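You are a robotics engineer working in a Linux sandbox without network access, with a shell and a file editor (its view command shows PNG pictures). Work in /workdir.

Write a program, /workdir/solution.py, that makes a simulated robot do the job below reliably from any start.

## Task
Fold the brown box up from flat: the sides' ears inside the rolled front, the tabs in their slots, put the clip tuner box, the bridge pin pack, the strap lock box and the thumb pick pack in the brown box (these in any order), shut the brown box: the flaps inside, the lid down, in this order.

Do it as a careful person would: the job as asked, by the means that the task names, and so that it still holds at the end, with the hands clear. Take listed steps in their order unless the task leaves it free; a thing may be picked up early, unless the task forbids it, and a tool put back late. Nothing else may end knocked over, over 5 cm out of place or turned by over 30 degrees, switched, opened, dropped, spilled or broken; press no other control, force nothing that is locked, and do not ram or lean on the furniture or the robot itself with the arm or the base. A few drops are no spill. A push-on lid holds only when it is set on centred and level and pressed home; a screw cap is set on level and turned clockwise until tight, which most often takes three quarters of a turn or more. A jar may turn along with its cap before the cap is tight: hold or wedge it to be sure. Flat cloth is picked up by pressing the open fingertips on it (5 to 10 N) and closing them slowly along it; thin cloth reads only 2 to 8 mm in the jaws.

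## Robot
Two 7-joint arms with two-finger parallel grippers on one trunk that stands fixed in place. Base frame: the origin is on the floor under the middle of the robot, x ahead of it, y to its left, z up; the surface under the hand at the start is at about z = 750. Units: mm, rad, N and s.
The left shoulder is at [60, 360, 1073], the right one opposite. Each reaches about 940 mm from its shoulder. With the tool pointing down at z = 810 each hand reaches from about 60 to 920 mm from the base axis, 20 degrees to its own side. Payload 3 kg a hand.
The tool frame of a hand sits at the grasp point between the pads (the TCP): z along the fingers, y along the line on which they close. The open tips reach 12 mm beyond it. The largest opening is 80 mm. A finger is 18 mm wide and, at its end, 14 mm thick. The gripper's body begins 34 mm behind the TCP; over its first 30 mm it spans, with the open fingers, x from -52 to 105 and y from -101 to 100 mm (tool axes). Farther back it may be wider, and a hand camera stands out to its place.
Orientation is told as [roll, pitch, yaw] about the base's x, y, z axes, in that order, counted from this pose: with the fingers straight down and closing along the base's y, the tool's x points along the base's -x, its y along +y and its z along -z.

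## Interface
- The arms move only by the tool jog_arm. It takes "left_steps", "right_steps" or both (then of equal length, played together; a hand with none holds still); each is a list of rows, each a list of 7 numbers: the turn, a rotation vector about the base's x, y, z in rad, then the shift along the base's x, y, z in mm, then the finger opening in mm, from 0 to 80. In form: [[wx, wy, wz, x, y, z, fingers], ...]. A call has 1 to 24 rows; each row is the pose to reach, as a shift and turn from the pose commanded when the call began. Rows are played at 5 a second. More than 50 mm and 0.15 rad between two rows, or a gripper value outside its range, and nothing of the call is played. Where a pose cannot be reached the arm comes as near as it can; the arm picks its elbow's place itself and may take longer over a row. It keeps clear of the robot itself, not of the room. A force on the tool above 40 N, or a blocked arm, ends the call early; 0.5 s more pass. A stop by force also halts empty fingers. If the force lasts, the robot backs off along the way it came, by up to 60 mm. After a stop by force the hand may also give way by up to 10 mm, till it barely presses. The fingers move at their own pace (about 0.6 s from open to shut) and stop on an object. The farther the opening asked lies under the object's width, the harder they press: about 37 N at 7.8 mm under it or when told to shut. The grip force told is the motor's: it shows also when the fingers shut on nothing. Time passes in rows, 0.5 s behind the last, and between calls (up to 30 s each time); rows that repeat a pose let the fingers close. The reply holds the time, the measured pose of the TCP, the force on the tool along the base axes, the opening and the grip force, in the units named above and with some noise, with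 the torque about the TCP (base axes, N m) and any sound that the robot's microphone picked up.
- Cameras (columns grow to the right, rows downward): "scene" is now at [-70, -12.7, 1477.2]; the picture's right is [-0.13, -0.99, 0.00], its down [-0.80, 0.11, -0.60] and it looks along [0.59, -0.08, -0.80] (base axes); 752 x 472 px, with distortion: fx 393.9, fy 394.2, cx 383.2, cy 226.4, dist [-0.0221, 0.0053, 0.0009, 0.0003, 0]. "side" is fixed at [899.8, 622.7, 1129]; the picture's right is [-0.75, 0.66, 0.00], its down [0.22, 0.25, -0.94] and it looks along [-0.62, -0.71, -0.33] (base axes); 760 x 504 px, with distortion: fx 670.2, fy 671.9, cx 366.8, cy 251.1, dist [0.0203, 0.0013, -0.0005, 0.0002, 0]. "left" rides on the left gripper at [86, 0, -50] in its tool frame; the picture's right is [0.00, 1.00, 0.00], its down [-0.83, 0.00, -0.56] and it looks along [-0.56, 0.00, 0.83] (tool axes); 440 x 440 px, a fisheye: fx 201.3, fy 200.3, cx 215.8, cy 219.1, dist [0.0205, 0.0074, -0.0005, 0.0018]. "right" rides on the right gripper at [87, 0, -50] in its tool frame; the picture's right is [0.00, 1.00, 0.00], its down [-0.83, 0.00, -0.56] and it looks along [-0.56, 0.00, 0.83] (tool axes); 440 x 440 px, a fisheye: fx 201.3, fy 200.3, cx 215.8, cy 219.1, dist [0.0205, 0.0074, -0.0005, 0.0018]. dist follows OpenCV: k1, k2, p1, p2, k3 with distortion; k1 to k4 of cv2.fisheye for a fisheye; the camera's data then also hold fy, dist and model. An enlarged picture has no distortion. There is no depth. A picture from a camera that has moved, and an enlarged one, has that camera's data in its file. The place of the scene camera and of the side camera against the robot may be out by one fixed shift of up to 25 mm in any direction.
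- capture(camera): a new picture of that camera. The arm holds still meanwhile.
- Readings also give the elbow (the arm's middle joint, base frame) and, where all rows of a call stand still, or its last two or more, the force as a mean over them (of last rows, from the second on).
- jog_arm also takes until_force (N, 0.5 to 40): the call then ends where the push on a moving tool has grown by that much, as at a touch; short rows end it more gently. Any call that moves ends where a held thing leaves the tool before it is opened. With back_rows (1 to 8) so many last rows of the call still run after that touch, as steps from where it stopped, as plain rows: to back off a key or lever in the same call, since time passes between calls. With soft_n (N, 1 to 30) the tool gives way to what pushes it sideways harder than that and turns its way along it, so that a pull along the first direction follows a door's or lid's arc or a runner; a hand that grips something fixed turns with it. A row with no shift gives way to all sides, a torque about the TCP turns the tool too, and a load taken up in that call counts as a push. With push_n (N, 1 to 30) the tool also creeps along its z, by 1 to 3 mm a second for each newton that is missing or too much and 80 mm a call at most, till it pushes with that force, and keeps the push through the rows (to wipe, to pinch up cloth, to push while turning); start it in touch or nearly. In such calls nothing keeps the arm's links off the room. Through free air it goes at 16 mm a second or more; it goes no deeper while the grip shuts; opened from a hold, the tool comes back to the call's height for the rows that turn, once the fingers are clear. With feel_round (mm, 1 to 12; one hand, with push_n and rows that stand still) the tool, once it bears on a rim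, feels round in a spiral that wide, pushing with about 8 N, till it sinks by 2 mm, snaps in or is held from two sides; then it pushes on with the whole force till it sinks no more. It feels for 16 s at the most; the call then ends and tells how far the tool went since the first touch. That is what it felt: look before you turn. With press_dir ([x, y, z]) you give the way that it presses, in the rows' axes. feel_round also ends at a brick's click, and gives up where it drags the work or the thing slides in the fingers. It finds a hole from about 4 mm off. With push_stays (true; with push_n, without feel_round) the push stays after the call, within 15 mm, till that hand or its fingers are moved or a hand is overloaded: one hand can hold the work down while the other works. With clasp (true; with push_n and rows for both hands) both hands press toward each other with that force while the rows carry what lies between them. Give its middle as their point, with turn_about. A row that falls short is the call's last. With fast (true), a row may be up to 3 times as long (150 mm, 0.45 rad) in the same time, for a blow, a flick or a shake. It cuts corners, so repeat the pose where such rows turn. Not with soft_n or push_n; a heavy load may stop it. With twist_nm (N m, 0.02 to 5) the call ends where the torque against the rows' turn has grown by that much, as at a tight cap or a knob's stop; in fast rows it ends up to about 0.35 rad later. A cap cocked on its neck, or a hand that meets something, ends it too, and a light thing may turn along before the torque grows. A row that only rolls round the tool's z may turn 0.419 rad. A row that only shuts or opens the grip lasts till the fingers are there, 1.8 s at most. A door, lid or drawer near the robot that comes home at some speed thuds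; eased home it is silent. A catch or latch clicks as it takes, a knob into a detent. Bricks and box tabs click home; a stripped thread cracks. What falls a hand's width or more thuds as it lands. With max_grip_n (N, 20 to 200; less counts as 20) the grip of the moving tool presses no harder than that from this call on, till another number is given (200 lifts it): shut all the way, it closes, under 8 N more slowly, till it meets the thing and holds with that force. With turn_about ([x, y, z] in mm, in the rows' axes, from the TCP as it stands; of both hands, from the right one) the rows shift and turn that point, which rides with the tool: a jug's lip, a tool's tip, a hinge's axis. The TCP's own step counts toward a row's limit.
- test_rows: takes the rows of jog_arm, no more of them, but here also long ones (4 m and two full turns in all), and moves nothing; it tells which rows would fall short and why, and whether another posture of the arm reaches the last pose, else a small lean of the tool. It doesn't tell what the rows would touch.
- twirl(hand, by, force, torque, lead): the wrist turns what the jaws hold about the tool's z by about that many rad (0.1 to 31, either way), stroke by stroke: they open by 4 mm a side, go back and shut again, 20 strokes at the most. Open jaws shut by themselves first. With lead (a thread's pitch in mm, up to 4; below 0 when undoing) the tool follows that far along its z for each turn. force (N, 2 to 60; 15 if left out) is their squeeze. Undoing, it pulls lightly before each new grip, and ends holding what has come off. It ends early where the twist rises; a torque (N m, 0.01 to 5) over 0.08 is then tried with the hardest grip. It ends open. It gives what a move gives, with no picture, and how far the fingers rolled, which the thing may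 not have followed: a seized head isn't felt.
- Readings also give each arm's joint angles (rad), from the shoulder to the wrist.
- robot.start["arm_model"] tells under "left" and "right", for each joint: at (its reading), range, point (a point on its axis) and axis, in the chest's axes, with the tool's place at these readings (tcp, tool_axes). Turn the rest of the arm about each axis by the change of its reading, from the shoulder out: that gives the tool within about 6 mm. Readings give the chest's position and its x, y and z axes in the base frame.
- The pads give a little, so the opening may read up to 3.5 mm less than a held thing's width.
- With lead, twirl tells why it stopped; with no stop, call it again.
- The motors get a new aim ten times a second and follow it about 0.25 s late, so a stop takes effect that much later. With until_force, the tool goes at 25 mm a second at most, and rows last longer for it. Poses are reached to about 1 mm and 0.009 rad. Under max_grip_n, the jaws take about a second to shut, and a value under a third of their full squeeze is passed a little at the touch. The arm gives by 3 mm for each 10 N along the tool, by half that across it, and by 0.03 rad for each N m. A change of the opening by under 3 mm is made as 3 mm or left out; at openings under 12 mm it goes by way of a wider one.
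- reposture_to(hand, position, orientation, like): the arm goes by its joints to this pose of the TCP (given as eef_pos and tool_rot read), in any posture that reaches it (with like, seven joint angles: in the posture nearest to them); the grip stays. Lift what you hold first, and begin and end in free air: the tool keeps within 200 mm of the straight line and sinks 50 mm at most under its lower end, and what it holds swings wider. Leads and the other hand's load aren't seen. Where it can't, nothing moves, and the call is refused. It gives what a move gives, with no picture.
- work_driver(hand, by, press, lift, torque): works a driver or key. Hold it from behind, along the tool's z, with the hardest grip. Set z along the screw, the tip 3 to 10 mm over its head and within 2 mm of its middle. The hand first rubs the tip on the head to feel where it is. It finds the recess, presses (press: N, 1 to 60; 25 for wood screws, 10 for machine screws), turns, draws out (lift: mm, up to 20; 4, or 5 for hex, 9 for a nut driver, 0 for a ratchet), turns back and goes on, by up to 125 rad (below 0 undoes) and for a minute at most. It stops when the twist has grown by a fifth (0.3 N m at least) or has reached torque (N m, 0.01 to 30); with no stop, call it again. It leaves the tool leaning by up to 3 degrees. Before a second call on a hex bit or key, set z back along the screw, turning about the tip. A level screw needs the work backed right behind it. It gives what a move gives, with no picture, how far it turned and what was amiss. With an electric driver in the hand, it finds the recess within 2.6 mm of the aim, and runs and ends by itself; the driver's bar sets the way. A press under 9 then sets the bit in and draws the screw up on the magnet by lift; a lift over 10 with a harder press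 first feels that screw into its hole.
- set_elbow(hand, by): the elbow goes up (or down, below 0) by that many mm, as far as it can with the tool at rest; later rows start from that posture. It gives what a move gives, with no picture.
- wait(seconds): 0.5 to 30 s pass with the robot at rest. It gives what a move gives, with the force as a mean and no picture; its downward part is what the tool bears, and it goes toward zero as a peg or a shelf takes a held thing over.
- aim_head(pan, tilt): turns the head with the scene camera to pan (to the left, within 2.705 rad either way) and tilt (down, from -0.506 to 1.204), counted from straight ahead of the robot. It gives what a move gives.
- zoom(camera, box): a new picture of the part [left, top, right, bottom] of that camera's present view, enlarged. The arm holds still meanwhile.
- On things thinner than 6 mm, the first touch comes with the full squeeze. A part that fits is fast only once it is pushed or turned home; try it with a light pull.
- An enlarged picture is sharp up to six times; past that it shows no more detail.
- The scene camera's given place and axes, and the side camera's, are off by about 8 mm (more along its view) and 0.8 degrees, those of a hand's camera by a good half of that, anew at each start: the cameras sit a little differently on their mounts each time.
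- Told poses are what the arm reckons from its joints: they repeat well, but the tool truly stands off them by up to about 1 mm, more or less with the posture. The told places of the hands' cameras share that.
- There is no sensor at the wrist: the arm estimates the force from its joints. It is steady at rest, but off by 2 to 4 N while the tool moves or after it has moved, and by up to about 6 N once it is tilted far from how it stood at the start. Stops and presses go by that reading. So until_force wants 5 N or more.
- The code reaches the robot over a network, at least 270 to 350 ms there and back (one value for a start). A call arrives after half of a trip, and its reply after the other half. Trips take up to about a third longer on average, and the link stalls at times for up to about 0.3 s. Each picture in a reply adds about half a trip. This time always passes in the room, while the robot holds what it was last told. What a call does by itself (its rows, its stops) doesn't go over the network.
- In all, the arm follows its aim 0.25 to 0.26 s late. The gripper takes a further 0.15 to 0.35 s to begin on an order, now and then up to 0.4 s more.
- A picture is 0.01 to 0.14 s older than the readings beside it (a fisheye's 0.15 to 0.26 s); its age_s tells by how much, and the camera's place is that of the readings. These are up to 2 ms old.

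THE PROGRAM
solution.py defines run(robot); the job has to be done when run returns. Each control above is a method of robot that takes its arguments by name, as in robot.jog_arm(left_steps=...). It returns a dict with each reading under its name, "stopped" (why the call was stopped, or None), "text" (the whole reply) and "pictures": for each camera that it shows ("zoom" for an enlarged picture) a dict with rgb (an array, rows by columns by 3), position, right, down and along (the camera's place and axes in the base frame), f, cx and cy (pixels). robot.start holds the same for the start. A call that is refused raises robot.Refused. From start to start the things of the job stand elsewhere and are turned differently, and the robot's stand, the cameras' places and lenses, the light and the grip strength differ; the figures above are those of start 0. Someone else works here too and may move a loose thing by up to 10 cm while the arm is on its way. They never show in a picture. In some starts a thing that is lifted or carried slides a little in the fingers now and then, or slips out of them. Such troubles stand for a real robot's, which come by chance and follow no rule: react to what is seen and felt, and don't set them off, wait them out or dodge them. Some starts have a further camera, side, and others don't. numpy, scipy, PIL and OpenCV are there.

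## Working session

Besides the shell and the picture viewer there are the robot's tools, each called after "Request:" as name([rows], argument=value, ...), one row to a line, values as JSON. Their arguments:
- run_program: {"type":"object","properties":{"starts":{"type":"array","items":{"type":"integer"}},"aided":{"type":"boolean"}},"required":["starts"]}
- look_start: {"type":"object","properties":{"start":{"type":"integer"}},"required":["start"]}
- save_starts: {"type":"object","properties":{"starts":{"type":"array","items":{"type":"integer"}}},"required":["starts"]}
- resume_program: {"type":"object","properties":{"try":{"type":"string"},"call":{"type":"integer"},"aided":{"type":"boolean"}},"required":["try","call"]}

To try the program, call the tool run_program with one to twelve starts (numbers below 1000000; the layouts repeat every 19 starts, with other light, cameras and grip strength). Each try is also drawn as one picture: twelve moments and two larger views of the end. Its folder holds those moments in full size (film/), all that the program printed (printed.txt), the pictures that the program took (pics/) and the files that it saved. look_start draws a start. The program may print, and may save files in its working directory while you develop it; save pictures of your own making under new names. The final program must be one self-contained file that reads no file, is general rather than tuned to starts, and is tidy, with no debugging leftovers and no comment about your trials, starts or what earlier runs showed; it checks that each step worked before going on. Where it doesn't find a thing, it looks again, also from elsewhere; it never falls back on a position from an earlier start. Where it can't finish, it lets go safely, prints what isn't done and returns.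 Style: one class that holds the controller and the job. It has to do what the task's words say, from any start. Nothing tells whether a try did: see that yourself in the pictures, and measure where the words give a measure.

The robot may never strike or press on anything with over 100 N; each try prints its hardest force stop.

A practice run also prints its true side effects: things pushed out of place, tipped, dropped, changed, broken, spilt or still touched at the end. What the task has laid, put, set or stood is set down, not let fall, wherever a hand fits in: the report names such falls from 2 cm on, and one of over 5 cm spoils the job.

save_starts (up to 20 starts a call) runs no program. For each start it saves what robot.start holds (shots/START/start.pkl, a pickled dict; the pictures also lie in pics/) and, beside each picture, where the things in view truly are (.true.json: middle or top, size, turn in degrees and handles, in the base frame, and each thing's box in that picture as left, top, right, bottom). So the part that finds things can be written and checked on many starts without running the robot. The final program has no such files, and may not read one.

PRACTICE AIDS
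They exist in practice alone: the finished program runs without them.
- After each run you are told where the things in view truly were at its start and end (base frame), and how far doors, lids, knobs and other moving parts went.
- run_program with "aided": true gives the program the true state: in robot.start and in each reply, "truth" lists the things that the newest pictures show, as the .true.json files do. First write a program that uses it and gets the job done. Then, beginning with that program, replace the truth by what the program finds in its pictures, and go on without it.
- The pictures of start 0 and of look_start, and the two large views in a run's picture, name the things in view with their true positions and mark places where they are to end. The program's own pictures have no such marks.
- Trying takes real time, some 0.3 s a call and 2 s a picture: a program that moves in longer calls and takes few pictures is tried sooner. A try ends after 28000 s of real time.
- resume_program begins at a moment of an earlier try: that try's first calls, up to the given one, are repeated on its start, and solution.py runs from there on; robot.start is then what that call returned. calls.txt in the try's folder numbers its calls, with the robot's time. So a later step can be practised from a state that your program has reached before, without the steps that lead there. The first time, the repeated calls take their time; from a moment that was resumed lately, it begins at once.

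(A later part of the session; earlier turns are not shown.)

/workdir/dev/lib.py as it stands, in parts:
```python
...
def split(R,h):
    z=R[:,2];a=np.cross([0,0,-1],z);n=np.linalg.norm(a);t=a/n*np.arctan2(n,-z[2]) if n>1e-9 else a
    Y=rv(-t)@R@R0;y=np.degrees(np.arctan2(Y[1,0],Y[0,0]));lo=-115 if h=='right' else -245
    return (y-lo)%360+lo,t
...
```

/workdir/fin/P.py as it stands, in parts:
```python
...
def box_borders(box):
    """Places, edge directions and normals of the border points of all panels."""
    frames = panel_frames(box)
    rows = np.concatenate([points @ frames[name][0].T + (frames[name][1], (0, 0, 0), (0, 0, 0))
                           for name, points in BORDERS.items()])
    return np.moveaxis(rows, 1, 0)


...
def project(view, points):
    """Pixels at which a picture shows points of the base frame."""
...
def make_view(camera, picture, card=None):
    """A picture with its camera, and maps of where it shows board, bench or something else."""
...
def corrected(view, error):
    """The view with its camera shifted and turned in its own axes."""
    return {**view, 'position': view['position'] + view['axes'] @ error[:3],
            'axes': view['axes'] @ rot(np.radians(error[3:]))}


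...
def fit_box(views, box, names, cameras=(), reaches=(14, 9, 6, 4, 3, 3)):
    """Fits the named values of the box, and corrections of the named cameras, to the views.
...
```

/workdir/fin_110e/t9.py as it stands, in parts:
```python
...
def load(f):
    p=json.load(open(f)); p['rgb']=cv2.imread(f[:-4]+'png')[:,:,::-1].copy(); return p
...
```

View /tmp/v.png

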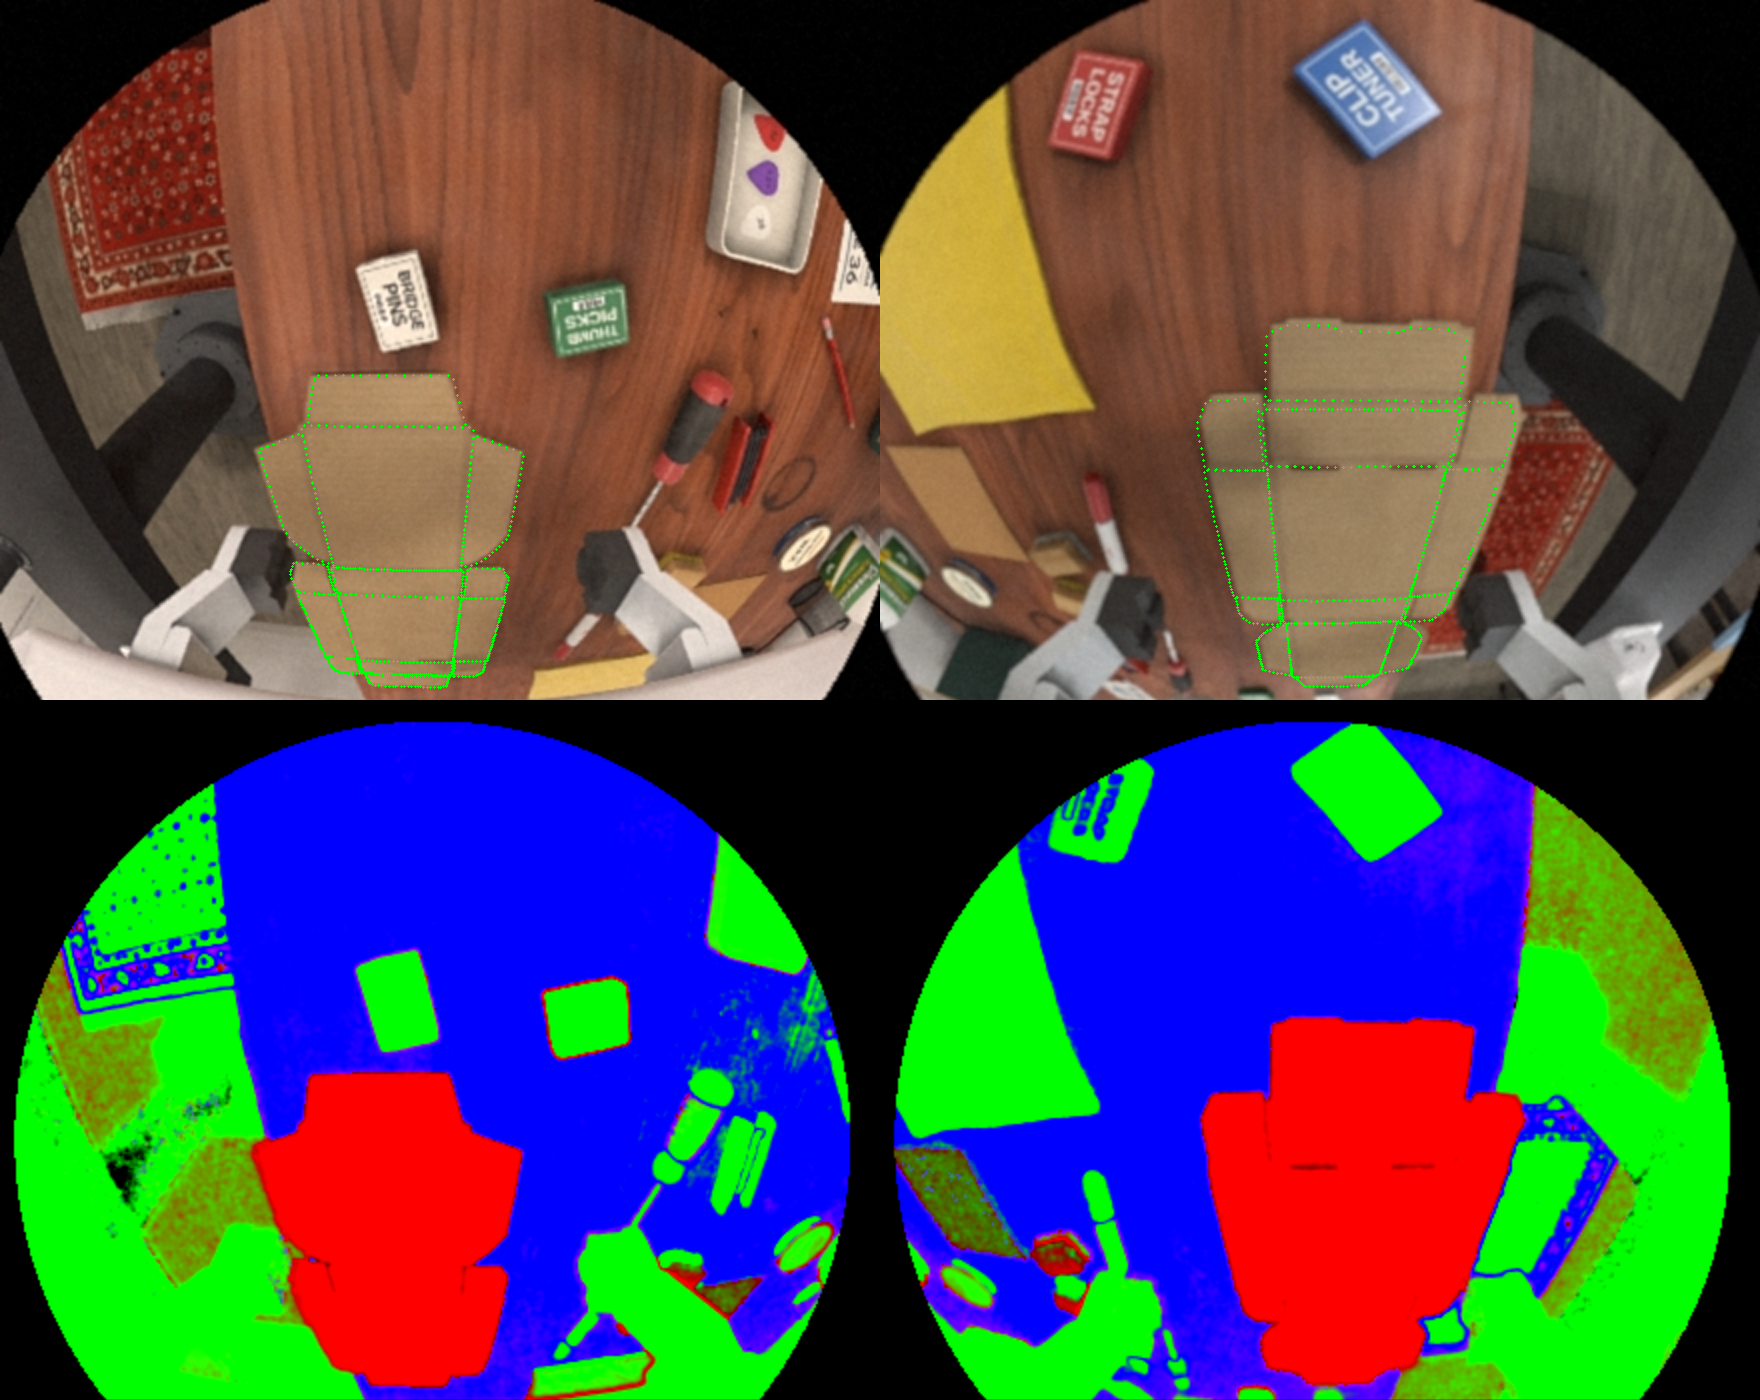

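```bash
cd /workdir/fin; cat t9.py | head -40; cat > t23.py <<'E'
import sys,json,glob
from P import *
d=f'/workdir/runs/{sys.argv[1]}/pics/'
fs=sorted(glob.glob(d+'*_left.png')+glob.glob(d+'*_right.png'))[2:6];V=[]
for f in fs:
    p=json.load(open(f[:-3]+'json'));p['rgb']=cv2.imread(f)[:,:,::-1].copy();V.append(make_view(f.split('_')[-1][:-4],p));print(f[-14:],p.get('age_s'),p['position'])
T=dict(x=float(sys.argv[2]),y=float(sys.argv[3]),yaw=float(sys.argv[4]))
np.set_printoptions(precision=2,suppress=True)
for name,vs,names in [('all',V,['x','y','yaw']),('all@truth',V,[])]+[(str(i),[V[i]],[]) for i in range(4)]:
    b,e,q=fit_box(vs,T,names,tuple({v['camera']:0 for v in vs}),(20,12,8,5,3,3));print(name,{k:round(v,1) for k,v in b.items()},e,round(q,2))
b,e,q=fit_box(V,T,['x','y','yaw'],HANDS,(20,12,8,5,3,3));ims=[]
for v in V:
    im=cv2.resize(v['rgb'].astype(np.uint8),None,fx=2,fy=2,interpolation=cv2.INTER_CUBIC)
    for u in (project(corrected(v,e[v['camera']]),box_borders(b)[0])+.5)*2-.5: cv2.circle(im,(int(u[0]),int(u[1])),1,(0,255,0),-1)
    ims.append(im[:700])
cv2.imwrite('/tmp/v.png',np.vstack([np.hstack(ims[:2]),np.hstack(ims[2:])])[:,:,::-1])
E
python3 t23.py 111_start199 602 -53 -10.6; sed -n 45,50p geo.py; head -12 ../runs/111_start199/calls.txt
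```

```text
"""replays the survey of earlier runs offline -> /tmp/surveys.pkl"""
import pickle,cv2,numpy as np,glob,json,sys,os
from P import *
def load(f):
    p=json.load(open(f)); p['rgb']=cv2.imread(f[:-4]+'png')[:,:,::-1].copy(); return p
class R:
    Refused=KeyError
    def aim_head(s,**k): pass
    def __init__(s,d): s.fs=[f for f in sorted(glob.glob(f'/workdir/runs/{d}/pics/*.json')) if not os.path.basename(f).startswith('000')]
    def capture(s,camera):
        f=next(f for f in s.fs if camera in os.path.basename(f)); s.fs.remove(f); return {'pictures':{camera:load(f)}}
def survey(d):
    j=BoxPacker.__new__(BoxPacker); j.robot=R(d); j.errors={h:np.zeros(6) for h in HANDS}; j.card={}; j.goods={}; j.bumps=[]; j.clicks=0
    j.travel=lambda *a:None; j.go_home=lambda:None; j.survey(); return j
if __name__=='__main__':
    out={}
    for d in sys.argv[1:]:
        j=survey(d); out[d]=dict(box=j.box,edge=j.edge,work=j.work,errors=j.errors,card=j.card,goods=j.goods); print(d,{k:round(v) for k,v in j.box.items()},flush=True)
    pickle.dump(out,open('surveys.pkl','wb'))
s/003_left.png 0.16 [564.8, 226.3, 1090.9]
/004_right.png 0.21 [564.2, -196.0, 1090.0]
s/011_left.png 0.156 [634.5, 423.9, 993.5]
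/013_right.png 0.213 [640.2, -329.2, 992.6]
all {'x': np.float64(600.6), 'y': np.float64(-50.8), 'yaw': np.float64(-10.7)} {'left': array([-0.12,  4.72,  0.14, -0.82, -0.12, -0.32]), 'right': array([ 4.6 , -7.44,  4.8 , -0.49, -0.15,  0.44])} 0.88
all@truth {'x': 602.0, 'y': -53.0, 'yaw': -10.6} {'left': array([-1.72,  6.05, -0.1 , -0.81,  0.07, -0.43]), 'right': array([ 2.4 , -6.62,  5.48, -0.56, -0.15,  0.39])} 0.9
0 {'x': 602.0, 'y': -53.0, 'yaw': -10.6} {'left': array([-2.01,  6.62,  1.29, -0.6 , -0.15, -0.43])} 0.98
1 {'x': 602.0, 'y': -53.0, 'yaw': -10.6} {'right': array([ 2.2 , -3.77,  7.85,  0.06, -0.06,  0.48])} 0.95
2 {'x': 602.0, 'y': -53.0, 'yaw': -10.6} {'left': array([ 0.09,  5.82,  2.49, -0.96,  0.  , -0.38])} 0.99
3 {'x': 602.0, 'y': -53.0, 'yaw': -10.6} {'right': array([ 1.56, -2.32,  7.75, -0.57, -0.36, -0.04])} 0.96
# Colours as log ratios (red/green, green/blue), and how far each camera may sit off its told place.
CARD, GLARE_FROM_WOOD, CARD_FROM_WOOD, WHITE_FROM_CARD = (.18, .3), (-.15, -.17), (-.28, -.02), (-.15, -.26)
CAMERA_ERROR = {'scene': np.array([16, 16, 18, .8, .8, .8]),
                LEFT: np.array([4, 4, 7, .5, .5, .5]), RIGHT: np.array([4, 4, 7, .5, .5, .5])}


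1 0.2 s capture
2 3.6 s jog_arm
3 4.0 s capture
4 4.5 s capture
5 8.2 s jog_arm
6 10.6 s jog_arm
7 13.9 s reposture_to
8 18.9 s reposture_to
9 19.2 s capture
10 19.7 s capture
11 25.2 s wait
12 30.4 s reposture_to
```

View /tmp/v.png

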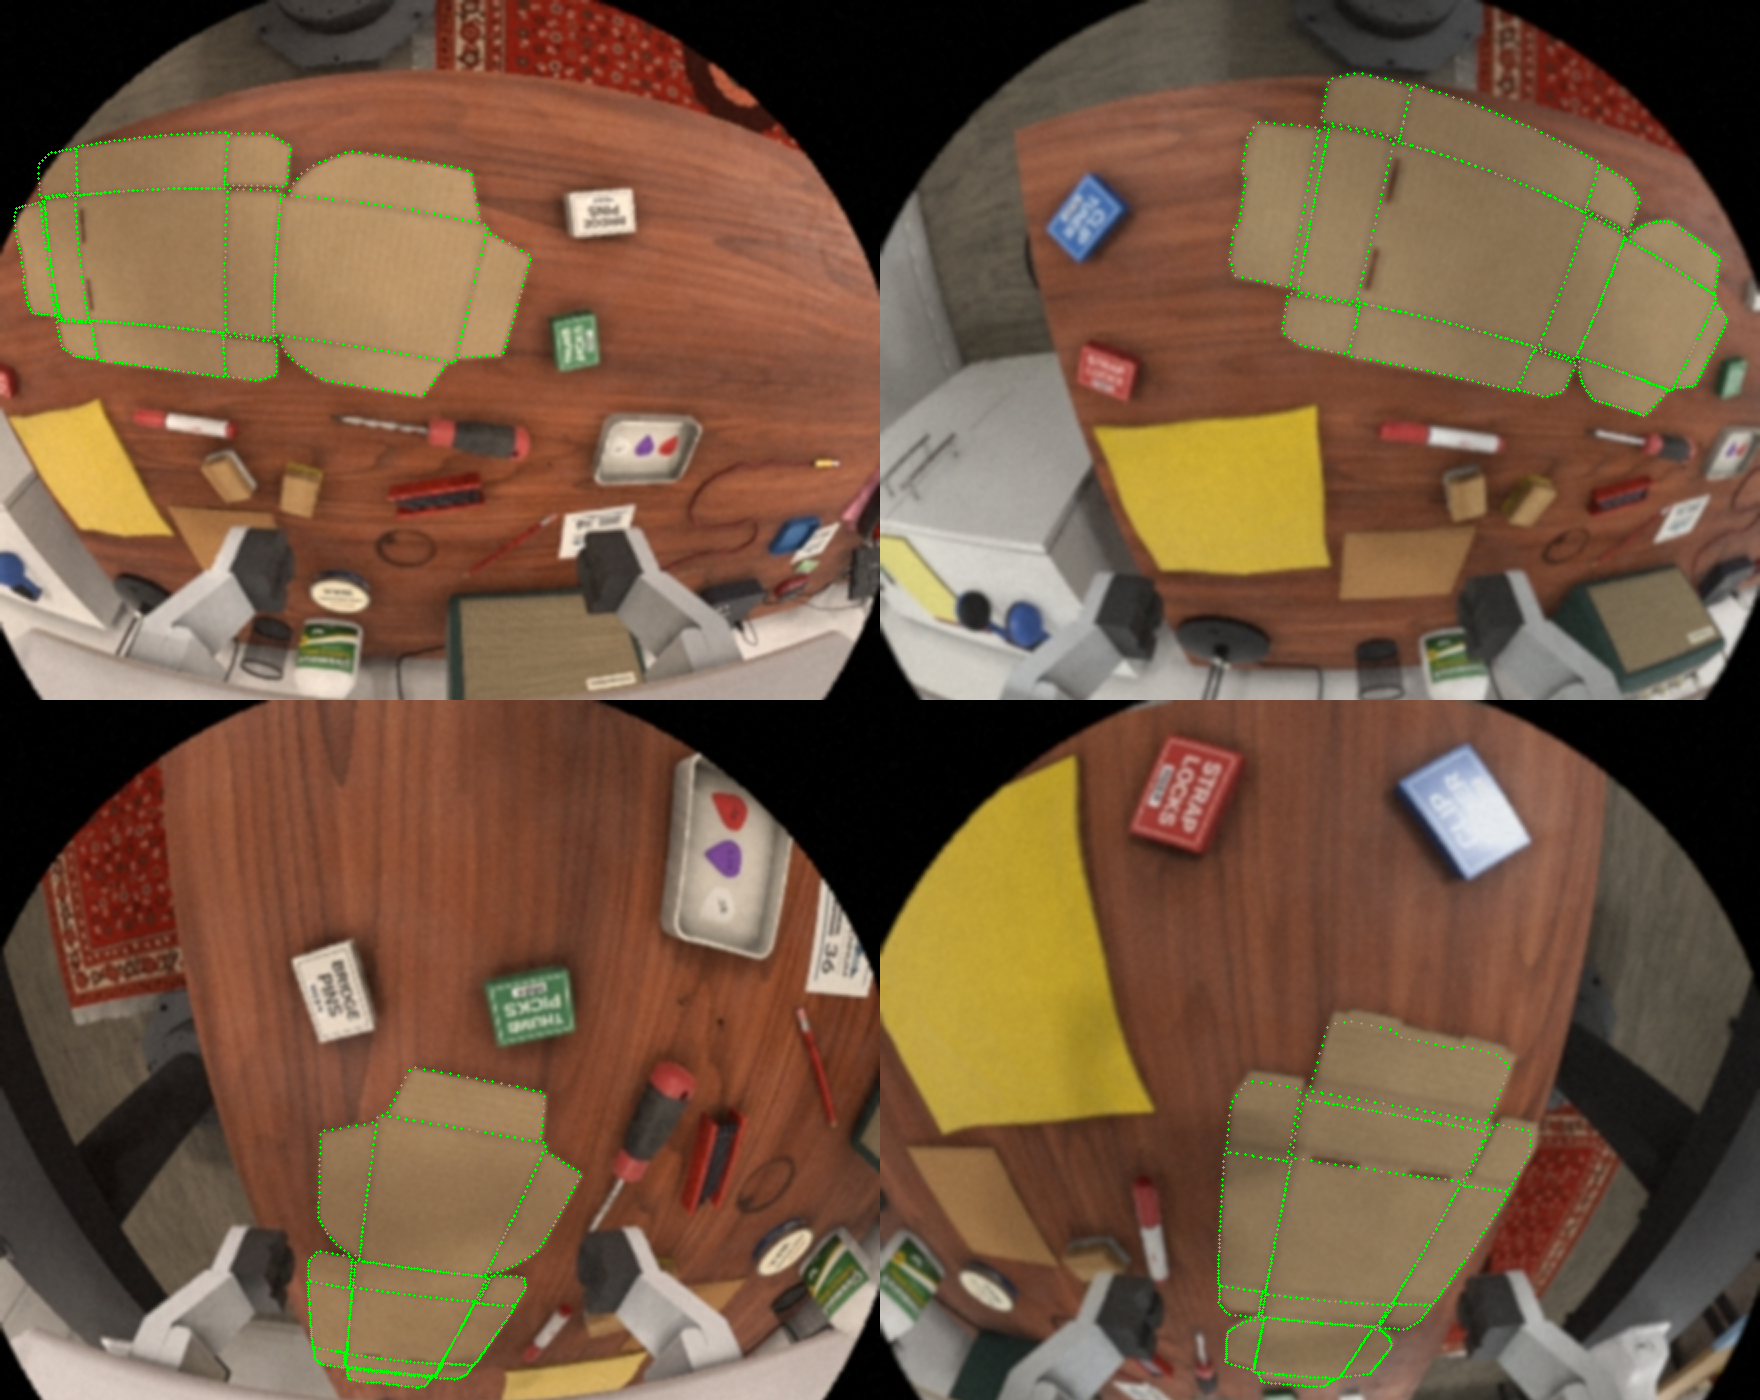

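```bash
cd /workdir/fin; wc -l geo.py see.py pose.py job.py dev.py; grep -n "def " job.py
```

```text
  107 geo.py
  354 see.py
  247 pose.py
  879 job.py
  179 dev.py
 1766 total
8:    def __init__(self, robot):
19:    def measured(self, hand):
23:    def width(self, hand):
26:    def height(self, hand):
31:    def touching(self, hand, level):
38:    def sync(self, hands):
42:    def play(self, rows, slack=12, **options):
71:    def rows(self, hand, poses, step, turn):
82:    def move(self, paths, step=40, frame=None, **options):
87:    def travel(self, paths, frame=None):
107:    def ease_elbows(self, lowest=1080):
116:    def aim(self, hand):
119:    def abreast(self):
123:    def enter(self, poses):
128:    def go_home(self):
151:    def swing_elbow(self, out):
155:    def let_go(self):
177:    def view(self, hand):
181:    def survey(self):
212:    def look(self, expected):
229:    def spot(self, name, views, around=None, reach=300):
241:    def find(self, name):
256:    def achieve(self, what, done, step, expected=None, attempts=3):
273:    def crease(self, step, expected, share=.6, must_finish=False):
275:        def cleared_step():
282:        def folded():
287:    def run(self):
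300:    def fold_up(self):
320:    def pack(self):
332:    def shut(self):
340:    def overhangs(self):
344:    def shift(self, slack=0):
357:    def crowding(self, frames, pose):
365:    def end_contact(self, shift):
370:    def contacts(self):
372:        def cost(hand, contact):
381:    def way(self):
395:    def skim(self, fingers):
397:        def poses(*heights):
423:    def push_to_edge(self):
430:    def push_sideways(self):
432:        def finger(hand, gap, z):
448:    def push_along(self, shift):
455:    def push_back(self):
468:    def pin_down(self, hand, pin, others):
474:    def hook_near_side(self):
476:        def hook(angle, bite=3.5):
486:    def tilt(self, g, hinge_x, pin_y, opening, lean, top, y):
488:        def hook(angle, bite=2, give=10):
507:    def fold(self, g, kind, y, opening, top, from_home=True):
509:        def hook(angle, bite=3.5):
536:    def fold_pair(self, kind, y, opening, top):
542:    def fold_wings(self):
551:    def fold_ears(self, f):
553:        def finger(g, angle, up=0, gap=0):
574:    def grip(self, hand, pose, opening, others):
582:    def square_up(self, deeper):
588:    def release(self, hand, opening):
592:    def tilt_over_front(self):
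594:        def lifted(angle):
604:    def roll_front(self):
606:        def outer(angle, bite=4):
609:        def upper(angle, bite=3):
612:        def astride(y, z, lean):
632:    def latch(self):
634:        def fingers(z, opening):
637:        def press(depth, opening):
654:    def fold_flap(self):
656:        def pitched(pose, angle):
674:    def packed(self, name):
680:    def hand_for(self, good):
683:    def obstacles(self, name):
689:    def awkwardness(self, name, grip):
693:    def grip_for(self, name, lean=0):
701:    def pick(self, name, grip):
722:    def lower(self, hand, grip, z, opening, slack):
731:    def carry(self, name, grip, target, floor=0):
750:    def put_in(self, name):
765:    def blocking(self):
773:    def clear_way(self):
777:    def set_aside(self, name, way, margin):
799:    def free(self, points, *also):
806:    def lid_angle(self):
809:    def raise_lid(self):
811:        def held(lid, opening=0, back=0):
823:    def close_lid(self):
835:    def swing_lid(self):
837:        def behind(angle, bite=2):
851:    def swing_creased_lid(self):
862:    def push_lid_home(self, top):
866:    def press_lid(self):
870:    def lid_is_down(self):
878:def run(robot):
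```

```bash
cd /workdir/fin; sed -n 1,420p job.py
```

```text
# ---------------------------------------------------------------- the robot and its job

class BoxPacker:
    """Moves both arms, keeps track of the box and the goods, and does the job step by step."""

    def __init__(self, robot):
        self.robot, self.reading = robot, robot.start
        self.rise = dict.fromkeys(HANDS, 0)  # how much higher each hand truly stands than it is told
        self.aims = {hand: (*self.measured(hand), self.width(hand)) for hand in HANDS}
        self.errors = {hand: np.zeros(6) for hand in HANDS}
        self.box = self.edge = self.work = self.overlying = None
        self.card, self.goods, self.views, self.bumps = {}, {}, [], []
        self.posture, self.clicks = dict(POSTURE), 0

    # ------------------------------------------------------------ moving

    def measured(self, hand):
        turn = Rotation.from_euler('xyz', self.reading[hand + '_tool_rot']).as_matrix()
        return self.reading[hand + '_eef_pos'] + self.rise[hand] * UP, turn @ DOWN

    def width(self, hand):
        return self.reading[hand + '_width']

    def height(self, hand):
        """Of the fingertips' lowest edge over the bench."""
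        place, axes = self.measured(hand)
        return place[2] - BENCH_Z + 12 * axes[2, 2] - 7 * abs(axes[2, 0])

    def touching(self, hand, level):
        """Corrects the height of a hand whose fingertips press on something at a known level; gives the change."""
        change = np.clip(self.rise[hand] + level - self.height(hand), -.5, 3) - self.rise[hand]
        self.rise[hand] += change
        self.aims[hand] = shifted(self.aims[hand], z=change)
        return change

    def sync(self, hands):
        for hand in hands:
            self.aims[hand] = *self.measured(hand), self.aims[hand][2]

    def play(self, rows, slack=12, **options):
        """Plays a list of poses of the base frame for each hand, up to a touch if one is asked for.

        A hand may fall short of its last pose by slack.
        """
        count = max(map(len, rows.values()))
        while count:
            steps = {}
            for hand, poses in rows.items():
                poses = rows[hand] = poses + poses[-1:] * (count - len(poses))
                place, axes, _ = self.aims[hand]
                steps[hand + '_steps'] = [vec(*rotvec(a @ axes.T), *(p - place), w).tolist() for p, a, w in poses[:24]]
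            self.reading = self.robot.jog_arm(**steps, **options)
            self.clicks += (self.reading.get('heard') or '').count('click')
            stop, short = self.reading['stopped'] or '', 'out of reach' in self.reading['text']
            played = min(count, int(stop.split('row ')[1].split()[0]) if 'row ' in stop else 24)
            self.aims.update({hand: poses[played - 1] for hand, poses in rows.items()})
            if stop or short:
                miss, hand = max((np.linalg.norm(self.aims[hand][0] - self.measured(hand)[0]), hand) for hand in rows)
                self.sync(rows)
                if 'until_force' in options and not short and 'left the tool' not in stop:
                    return
                still_held = 'left the tool' in stop and all(self.width(key) > 1 for key in rows if f'{key} hand' in stop)
                if stop and not still_held or short and miss > slack:
                    raise RuntimeError(stop or f'out of reach of the {hand} hand')
                played -= bool(stop)
            rows = {hand: poses[played:] or poses[-1:] for hand, poses in rows.items()}
            count -= played

    def rows(self, hand, poses, step, turn):
        """Even rows from a hand's aim through poses of the base frame."""
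        rows = [self.aims[hand]]
        for place, axes, opening in poses:
            start, first, _ = rows[-1]
            twist = rotvec(axes @ first.T)
            count = int(np.ceil(max(np.linalg.norm(place - start) / step, np.linalg.norm(twist) / turn, 1e-9)))
            rows += [(start + (place - start) * k, rot(twist * k) @ first, opening)
                     for k in np.arange(1, count + 1) / count]
        return rows[1:]

    def move(self, paths, step=40, frame=None, **options):
        """Moves the hands through poses of the box frame, by at most step mm a row."""
        self.play({hand: self.rows(hand, [in_base(frame or self.box, pose) for pose in poses], step, .14)
                   for hand, poses in paths.items()}, **options)

    def travel(self, paths, frame=None):
        """Moves the hands quickly through free air, turning each wrist the way that it can go."""
        rows = {hand: [] for hand in paths}
        for hand, poses in paths.items():
            start, (yaw, lean) = self.aims[hand][0], yaw_and_lean(hand, self.aims[hand][1])
            for pose in poses:
                place, axes, opening = in_base(frame or self.box, pose)
                last_yaw, last_lean = yaw_and_lean(hand, axes)
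                turn = np.radians(abs(last_yaw - yaw)) + np.linalg.norm(last_lean - lean)
                count = int(np.ceil(max(np.linalg.norm(place - start) / 80, turn / .38, 1e-9)))
                rows[hand] += [(start + (place - start) * k,
                                rot(lean + (last_lean - lean) * k) @ tool(yaw + (last_yaw - yaw) * k), opening)
                               for k in np.arange(1, count + 1) / count]
                if len(poses) > 1:
                    rows[hand].append(rows[hand][-1])
                start, yaw, lean = place, last_yaw, last_lean
        self.play(rows, fast=True)
        self.sync(paths)
        self.ease_elbows()

    def ease_elbows(self, lowest=1080):
        """Lifts the right elbow if it has sunk behind the trunk, and swings the left one out if that arm is cramped."""
        x, _, z = self.reading['right_elbow']
        if x < -120 and z < lowest:
            self.reading = self.robot.set_elbow(hand=RIGHT, by=1190 - z)
        joints = self.reading['left_joint angles']
        if abs(joints[1]) < .35 and joints[3] > 2.75:
            self.reading = self.robot.set_elbow(hand=LEFT, by=-55)

    def aim(self, hand):
        return in_frame(self.box, self.aims[hand])

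    def abreast(self):
        """The far and the near hand when both work side by side, so that the arms do not cross."""
        return HANDS if self.edge['yaw'] > -25 else HANDS[::-1]

    def enter(self, poses):
        """Takes both hands from home to poses over the box, the left one last."""
        self.travel({hand: [waypoint(hand, self.box, poses[hand])] + [poses[hand]] * (hand == RIGHT) for hand in HANDS})
        self.travel({LEFT: [poses[LEFT]]})

    def go_home(self):
        """Takes both hands up and to their ends of the box, the left one first, and resets the elbows."""
        frame = {**self.box, 'yaw': self.edge['yaw']}
        poses = {hand: in_frame(frame, self.aims[hand]) for hand in HANDS}
        above = {hand: shifted(pose, z=max(0, 100 - pose[0][2])) for hand, pose in poses.items()}
        above[LEFT] = roomy(LEFT, frame, above[LEFT])
        away = [hand for hand in HANDS if np.linalg.norm(poses[hand][0] - home(hand, frame)[0]) > 25]
        with suppress(RuntimeError):
            if away:
                ways = {hand: [waypoint(hand, frame, above[hand])] for hand in away}
                self.travel({hand: [above[hand]] + ways[hand] * (hand == LEFT) for hand in away}, frame)
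                self.travel({hand: ways[hand] * (hand == RIGHT) + [home(hand, frame)] for hand in away}, frame)
        for hand in HANDS:
            place, axes, _ = in_base(frame, home(hand, frame))
            drift = np.abs(vec(*self.reading[hand + '_joint angles']) - self.posture[hand])
            if self.height(hand) < 20:
                raise RuntimeError(f'the {hand} hand does not come free')
            if drift[1] > .15 or drift[2] > .7 or np.linalg.norm(self.aims[hand][0] - place) > 30:
                self.reading = self.robot.reposture_to(
                    hand=hand, position=place.tolist(), like=self.posture[hand],
                    orientation=Rotation.from_matrix(axes @ DOWN).as_euler('xyz').tolist())
                self.sync([hand])

    def swing_elbow(self, out):
        self.posture[RIGHT] = ELBOW_OUT if out else POSTURE[RIGHT]
        self.go_home()

    def let_go(self):
        """Sets down what is held, opens the fingers and draws both hands back along them."""
        with suppress(self.robot.Refused):
            self.ease_elbows()
        self.sync(HANDS)
        for hand in [hand for hand in HANDS if 1.5 < self.width(hand) < 14 or self.reading[hand + '_grasp_force'] > 5
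                     and self.width(hand) > 1.5]:
            with suppress(RuntimeError):
                if self.width(hand) > 20:
                    self.move({hand: [shifted(self.aim(hand), z=min(0, 6 - self.height(hand)))]}, 5, until_force=6)
            with suppress(RuntimeError):
                self.move({hand: [opened(self.aim(hand), min(80, max(24, self.width(hand) + 12)))] * 3})
        for hand in HANDS[::-1]:
            with suppress(RuntimeError):
                free = shifted(self.aim(hand), -20 * (self.height(hand) < -2))
                self.move({hand: [free, shifted(free, *(-45 * free[1][:, 2]))]}, 15)
        if 'lid' in self.box:
            with suppress(RuntimeError):
                self.move({LEFT: [shifted(self.aim(LEFT), z=max(0, 250 - self.height(LEFT)))]})

    # ------------------------------------------------------------ looking

    def view(self, hand):
        picture = self.robot.capture(camera=hand)['pictures'][hand]
        return corrected(make_view(hand, picture, self.card.get(hand)), self.errors[hand])

    def survey(self):
        """Finds the blank, the bench's edge and the goods, and calibrates the hand cameras."""
        for head in (None, (0, .9), (.45, .85), (-.45, .85)):
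            if head:
                self.robot.aim_head(pan=head[0], tilt=head[1])
            scene = make_view('scene', self.robot.capture(camera='scene')['pictures']['scene'])
            box = search_box([scene], {'x': 500, 'y': -50, 'yaw': 0}, 350, 66)
            frame = frame_at(box, 0, 70, -np.clip(box['yaw'], -30, 30))
            self.travel({hand: [roomy(hand, frame, (vec(20, y, 290), tool(), 80))]
                         for hand, y in ((LEFT, 210), (RIGHT, -210))}, frame)
            views = [self.view(hand) for hand in HANDS]
            self.box, _, agreement = fit_box(views, search_box(views, box, 120, 30), ['x', 'y', 'yaw'], HANDS)
            contrast, edge = find_edge(views, self.box)
            self.edge = edge if contrast > 50 else self.box
            if agreement < .6:
                continue
            self.go_home()
            views += [self.view(hand) for hand in HANDS]
            self.box, errors, agreement = fit_box(views, self.box, ['x', 'y', 'yaw'], HANDS, (20, 12, 8, 5, 3, 3))
            self.views = [corrected(view, errors[view['camera']]) for view in views]
            contrast, self.edge = find_edge(self.views, self.box)
            if agreement > .75 and contrast > 70:
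                break
        else:
            raise RuntimeError("the flat box or the bench's edge was not found")
        self.errors, self.card = errors, {view['camera']: view['colour'] for view in views}
        self.overlying = lying_on(self.views[::2], self.box)
        self.work = work_place(frame_at(self.box, 0, min([0, *room_behind(self.box, self.overlying)])), self.edge)
        for name in GOODS:
            self.spot(name, self.views)

    def look(self, expected):
        """Measures the box's place and the angles of the panels that a step should have folded, from higher up if need be."""
        if self.clicks:
            self.box.update(ROLLED)
            expected = {name: angle for name, angle in expected.items() if name not in ROLLED}
        self.views = [self.view(hand) for hand in HANDS]
        box, agreement = refit_box(self.views, self.box, expected)
        if agreement < .6:
            self.travel({hand: [shifted(self.aim(hand), z=120)] for hand in HANDS})
            self.views += [self.view(hand) for hand in HANDS]
            self.go_home()
            box, agreement = refit_box(self.views, self.box, expected)
        if agreement < .5:
            raise RuntimeError('the box was not found')
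        self.goods.update({name: frame_at(box, *place_in(self.box, self.goods[name])) for name in GOODS if self.packed(name)})
        self.box = box

    def spot(self, name, views, around=None, reach=300):
        """Notes where one of the goods lies, if a view shows it round a frame or below its camera.

        A weaker match will do right at that frame, and a distant look leaves a place alone that it confirms.
        """
        found = [find_good(view, name, (around['x'], around['y']) if around else view['position'], reach) for view in views]
        score, good = max(found, key=lambda pair: pair[0])
        seen = score > (.45 if around and distance(around, good) < 15 else .6)
        if seen and (around or name not in self.goods or distance(self.goods[name], good) > 12):
            self.goods[name] = good
        return seen

    def find(self, name):
        """Looks for one of the goods from one place after another."""
        self.go_home()
        if self.spot(name, [self.view(hand) for hand in HANDS]):
            return
        for hand, y in ((RIGHT, -40), (LEFT, 240), (RIGHT, -330), (LEFT, 520)):
            self.travel({hand: [roomy(hand, self.box, (vec(70, y, 230), tool(), 80))]})
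            found = self.spot(name, [self.view(hand)])
            self.go_home()
            if found:
                return
        raise RuntimeError(f'the {name} was not found')

    # ------------------------------------------------------------ doing and checking

    def achieve(self, what, done, step, expected=None, attempts=3):
        """Repeats a step until the cameras show that it is done."""
        for _ in range(attempts):
            if done():
                return
            try:
                step()
                self.go_home()
                self.look(expected or {})
            except (RuntimeError, self.robot.Refused) as trouble:
                print(f'Trouble while trying to {what}: {trouble}')
                self.let_go()
                self.go_home()
                self.look(expected or {})
        if not done():
            raise RuntimeError(f'could not {what}')

    def crease(self, step, expected, share=.6, must_finish=False):
        """Repeats a step until its panels stay folded by a share of the expected angles."""
        def cleared_step():
            nonlocal must_finish
            if not self.clicks:
                self.clear_way()
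            step()
            must_finish = False

        def folded():
            return not must_finish and all(self.box.get(name, 0) > share * angle for name, angle in expected.items())

        self.achieve('fold the ' + ' and '.join(expected), folded, cleared_step, expected)

    def run(self):
        jobs = [('folding the box up', self.fold_up), ('packing the goods', self.pack), ('shutting the box', self.shut)]
        try:
            while jobs:
                jobs[0][1]()
                jobs.pop(0)
        except (RuntimeError, self.robot.Refused) as trouble:
            print(f'Not done: {", ".join(name for name, _ in jobs)} ({trouble}).')
            if self.box:
                with suppress(RuntimeError, self.robot.Refused):
                    self.let_go()
                    self.go_home()

    def fold_up(self):
        """Creases each panel far enough to stay, rolls the front over the ears and latches it."""
        self.survey()
        self.achieve("bring the blank to the bench's edge", self.overhangs, self.push_to_edge, attempts=6)
        self.crease(self.hook_near_side, {'near side': 44}, .42)
        self.box['near side'] = max(38, self.box['near side'])  # the cameras see this panel end on and read it low
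        self.achieve('push the blank back', lambda: place_in(self.box, self.work)[0] < 12, self.push_back)
        self.work = frame_at(self.work, 0, place_in(self.work, self.box)[1])
        self.crease(partial(self.tilt, 1, SIDE_X, 30, 80, 14, 50, 60), {'far side': 16}, .45)
        self.crease(partial(self.fold, 1, 'side', 55, 0, 95), {'far side': 50})
        self.crease(self.fold_wings, {'near wing': 91, 'far wing': 91}, .92)
        self.swing_elbow(out=self.abreast() != HANDS)
        self.crease(partial(self.fold_pair, 'side', 15, 40, 158), {'near side': 82, 'far side': 82}, .8)
        self.swing_elbow(out=False)
        self.crease(partial(self.fold_ears, -1), {'near front ear': 84, 'far front ear': 84}, .4, True)
        self.crease(self.tilt_over_front, {'front': 18}, .45)
        self.achieve('roll the front in', lambda: self.clicks, self.roll_front, SPRUNG, 5)
        self.crease(partial(self.fold_ears, 1), {'near back ear': 85, 'far back ear': 85}, .4, True)
        self.crease(self.fold_flap, {'flap': 62})

    def pack(self):
        for _ in range(8):
            for name in GOODS:
                if name not in self.goods:
                    self.find(name)
            loose = [name for name in GOODS if not self.packed(name)]
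            if not loose:
                return
            name = min(loose, key=lambda name: self.awkwardness(name, self.grip_for(name)))
            self.achieve(f'pack the {name}', partial(self.packed, name), partial(self.put_in, name), attempts=8)
        raise RuntimeError('the goods do not stay in the box')

    def shut(self):
        self.swing_elbow(out=True)
        self.achieve('raise the lid', lambda: self.lid_angle() > 12, self.raise_lid, {'back': 30})
        self.achieve('swing the lid over', lambda: self.lid_angle() > 150, self.close_lid, SHUT)
        self.achieve('press the lid down', self.lid_is_down, self.press_lid)

    # ------------------------------------------------------------ placing the blank

    def overhangs(self):
        (x, _, yaw), (least, most) = place_in(self.edge, self.box), hooking_range(self.edge)
        return least < x < most and abs(yaw) < 2.5 and not self.shift(9)

    def shift(self, slack=0):
        """How far the blank is to be pushed lengthwise now.

        It is drawn out from under things first; else it goes toward its place, but not by a trifle, off the bench
        or deeper into it.
        """
        shift = place_in(slide_plan(self.box, self.edge)[0][-1], self.work)[1]
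        before, after = (place_in(self.edge, frame_at(self.box, 0, y))[0] for y in (0, shift))
        trifle = -np.interp(self.work['x'], (380, 440), (12, 33)) - slack < shift < 33 + slack
        shift *= not trifle and 60 < after < before + abs(shift) / 7
        room = min(room_behind(self.box, self.overlying), default=1e3)
        return min(shift, room - 25) if -120 < room < 0 else shift * (shift < room)

    def crowding(self, frames, pose):
        """A cost for what has been seen or felt where the fingertips of a pose would stand on the bench."""
        patches = [fingertips(frame, pose, 5) for frame in frames]
        bare = min([self.free(patch) for patch in patches if to_frame(self.edge, patch)[:, 0].min() > 10], default=1)
        spots = [frame_at(frame, *pose[0][:2]) for frame in frames]
        return (5000 * max(0, .96 - bare) + 1000 * any(meets(self.overlying, spot, 50, 34) for spot in spots)
                + 2000 * sum(meets([bump], spots[0], 12, 12) for bump in self.bumps))

    def end_contact(self, shift):
        """The fingers for a lengthwise shift, moved a little aside if their place is crowded."""
        return min((partial(behind_blank, shift, x) for x in (0, -7, 7)),
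                   key=lambda fingers: self.crowding([self.box], fingers(8, 0)))

    def contacts(self):
        """The contacts for the slide to the edge that have free room, lie within easy reach and far apart."""
        def cost(hand, contact):
            pose = beside_blank(hand, contact, 8, 0)
            reaches = [reach_to(hand, frame, *(pose[0] - 210 * pose[1][:, 2])[:2]) for frame in frames]
            return (np.interp(min(reaches) - NEAREST[hand], (-300, -35, 20), (5000, 170, 0)) + max(0, max(reaches) - 740)
                    + np.interp(abs(contact[1]), (0, 70, 340), (160, 27, 0)) + self.crowding(frames, pose))

        frames, choices = slide_plan(self.box, self.edge)
        return min(choices, key=lambda choice: sum(cost(*item) for item in choice.items()))

    def way(self):
        """Points of the bench that the blank or the fingers have yet to pass over."""
        frames, fingers = [self.box], []
        if self.box.get('near side', 0) < 25:
            shift = self.shift()
            frames = [frame_at(self.box, 0, y) for y in arc(0, shift, 30)]
            frames += slide_plan(frames[-1], self.edge)[0]
            if shift:
                fingers = [fingertips(self.box, self.end_contact(shift)(8, 0))]
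            else:
                fingers = [fingertips(frame, beside_blank(*item, 8, 0)) for item in self.contacts().items() for frame in frames]
        back = 0 if 'far side' in self.box else place_in(frames[-1], self.work)[0]
        return np.vstack([swept(frames + with_room(frames[-1]) + with_room(frame_at(frames[-1], back, 0))), *fingers])

    def skim(self, fingers):
        """Lowers fingertips beside the blank and feels for the bench; gives the heights to ask for that just clear it."""
        def poses(*heights):
            return {hand: [finger(z) for z in heights] for hand, finger in fingers.items()}

        try:
            self.travel({hand: [roomy(hand, self.box, finger(60)), finger(50)] for hand, finger in fingers.items()})
            for _ in range(2):
                self.move(poses(6), 5, until_force=8)
                if not self.reading['stopped']:
                    break
            else:
                raise RuntimeError(self.reading['stopped'])
            feeling = [hand for hand in fingers if to_frame(self.edge, self.aims[hand][0])[0] > 30]
            self.move({hand: [finger(z) for z in arc(4.5, -3.5 if hand in feeling else 1.5, 1)]
                       for hand, finger in fingers.items()})
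            past_the_end = [hand for hand in fingers if self.height(hand) < -2.5]
            for hand in fingers:
                if self.height(hand) > (1.8 if hand in feeling else 3):
                    raise RuntimeError(f'the {hand} hand came down on something')
                if hand in feeling and hand not in past_the_end:
                    self.touching(hand, 0)
        except RuntimeError as trouble:
            self.bumps += [to_base(self.box, finger(0)[0]) for hand, finger in fingers.items() if hand in str(trouble)]
            raise
        self.move(poses(4, 1.5, 1.5))
```

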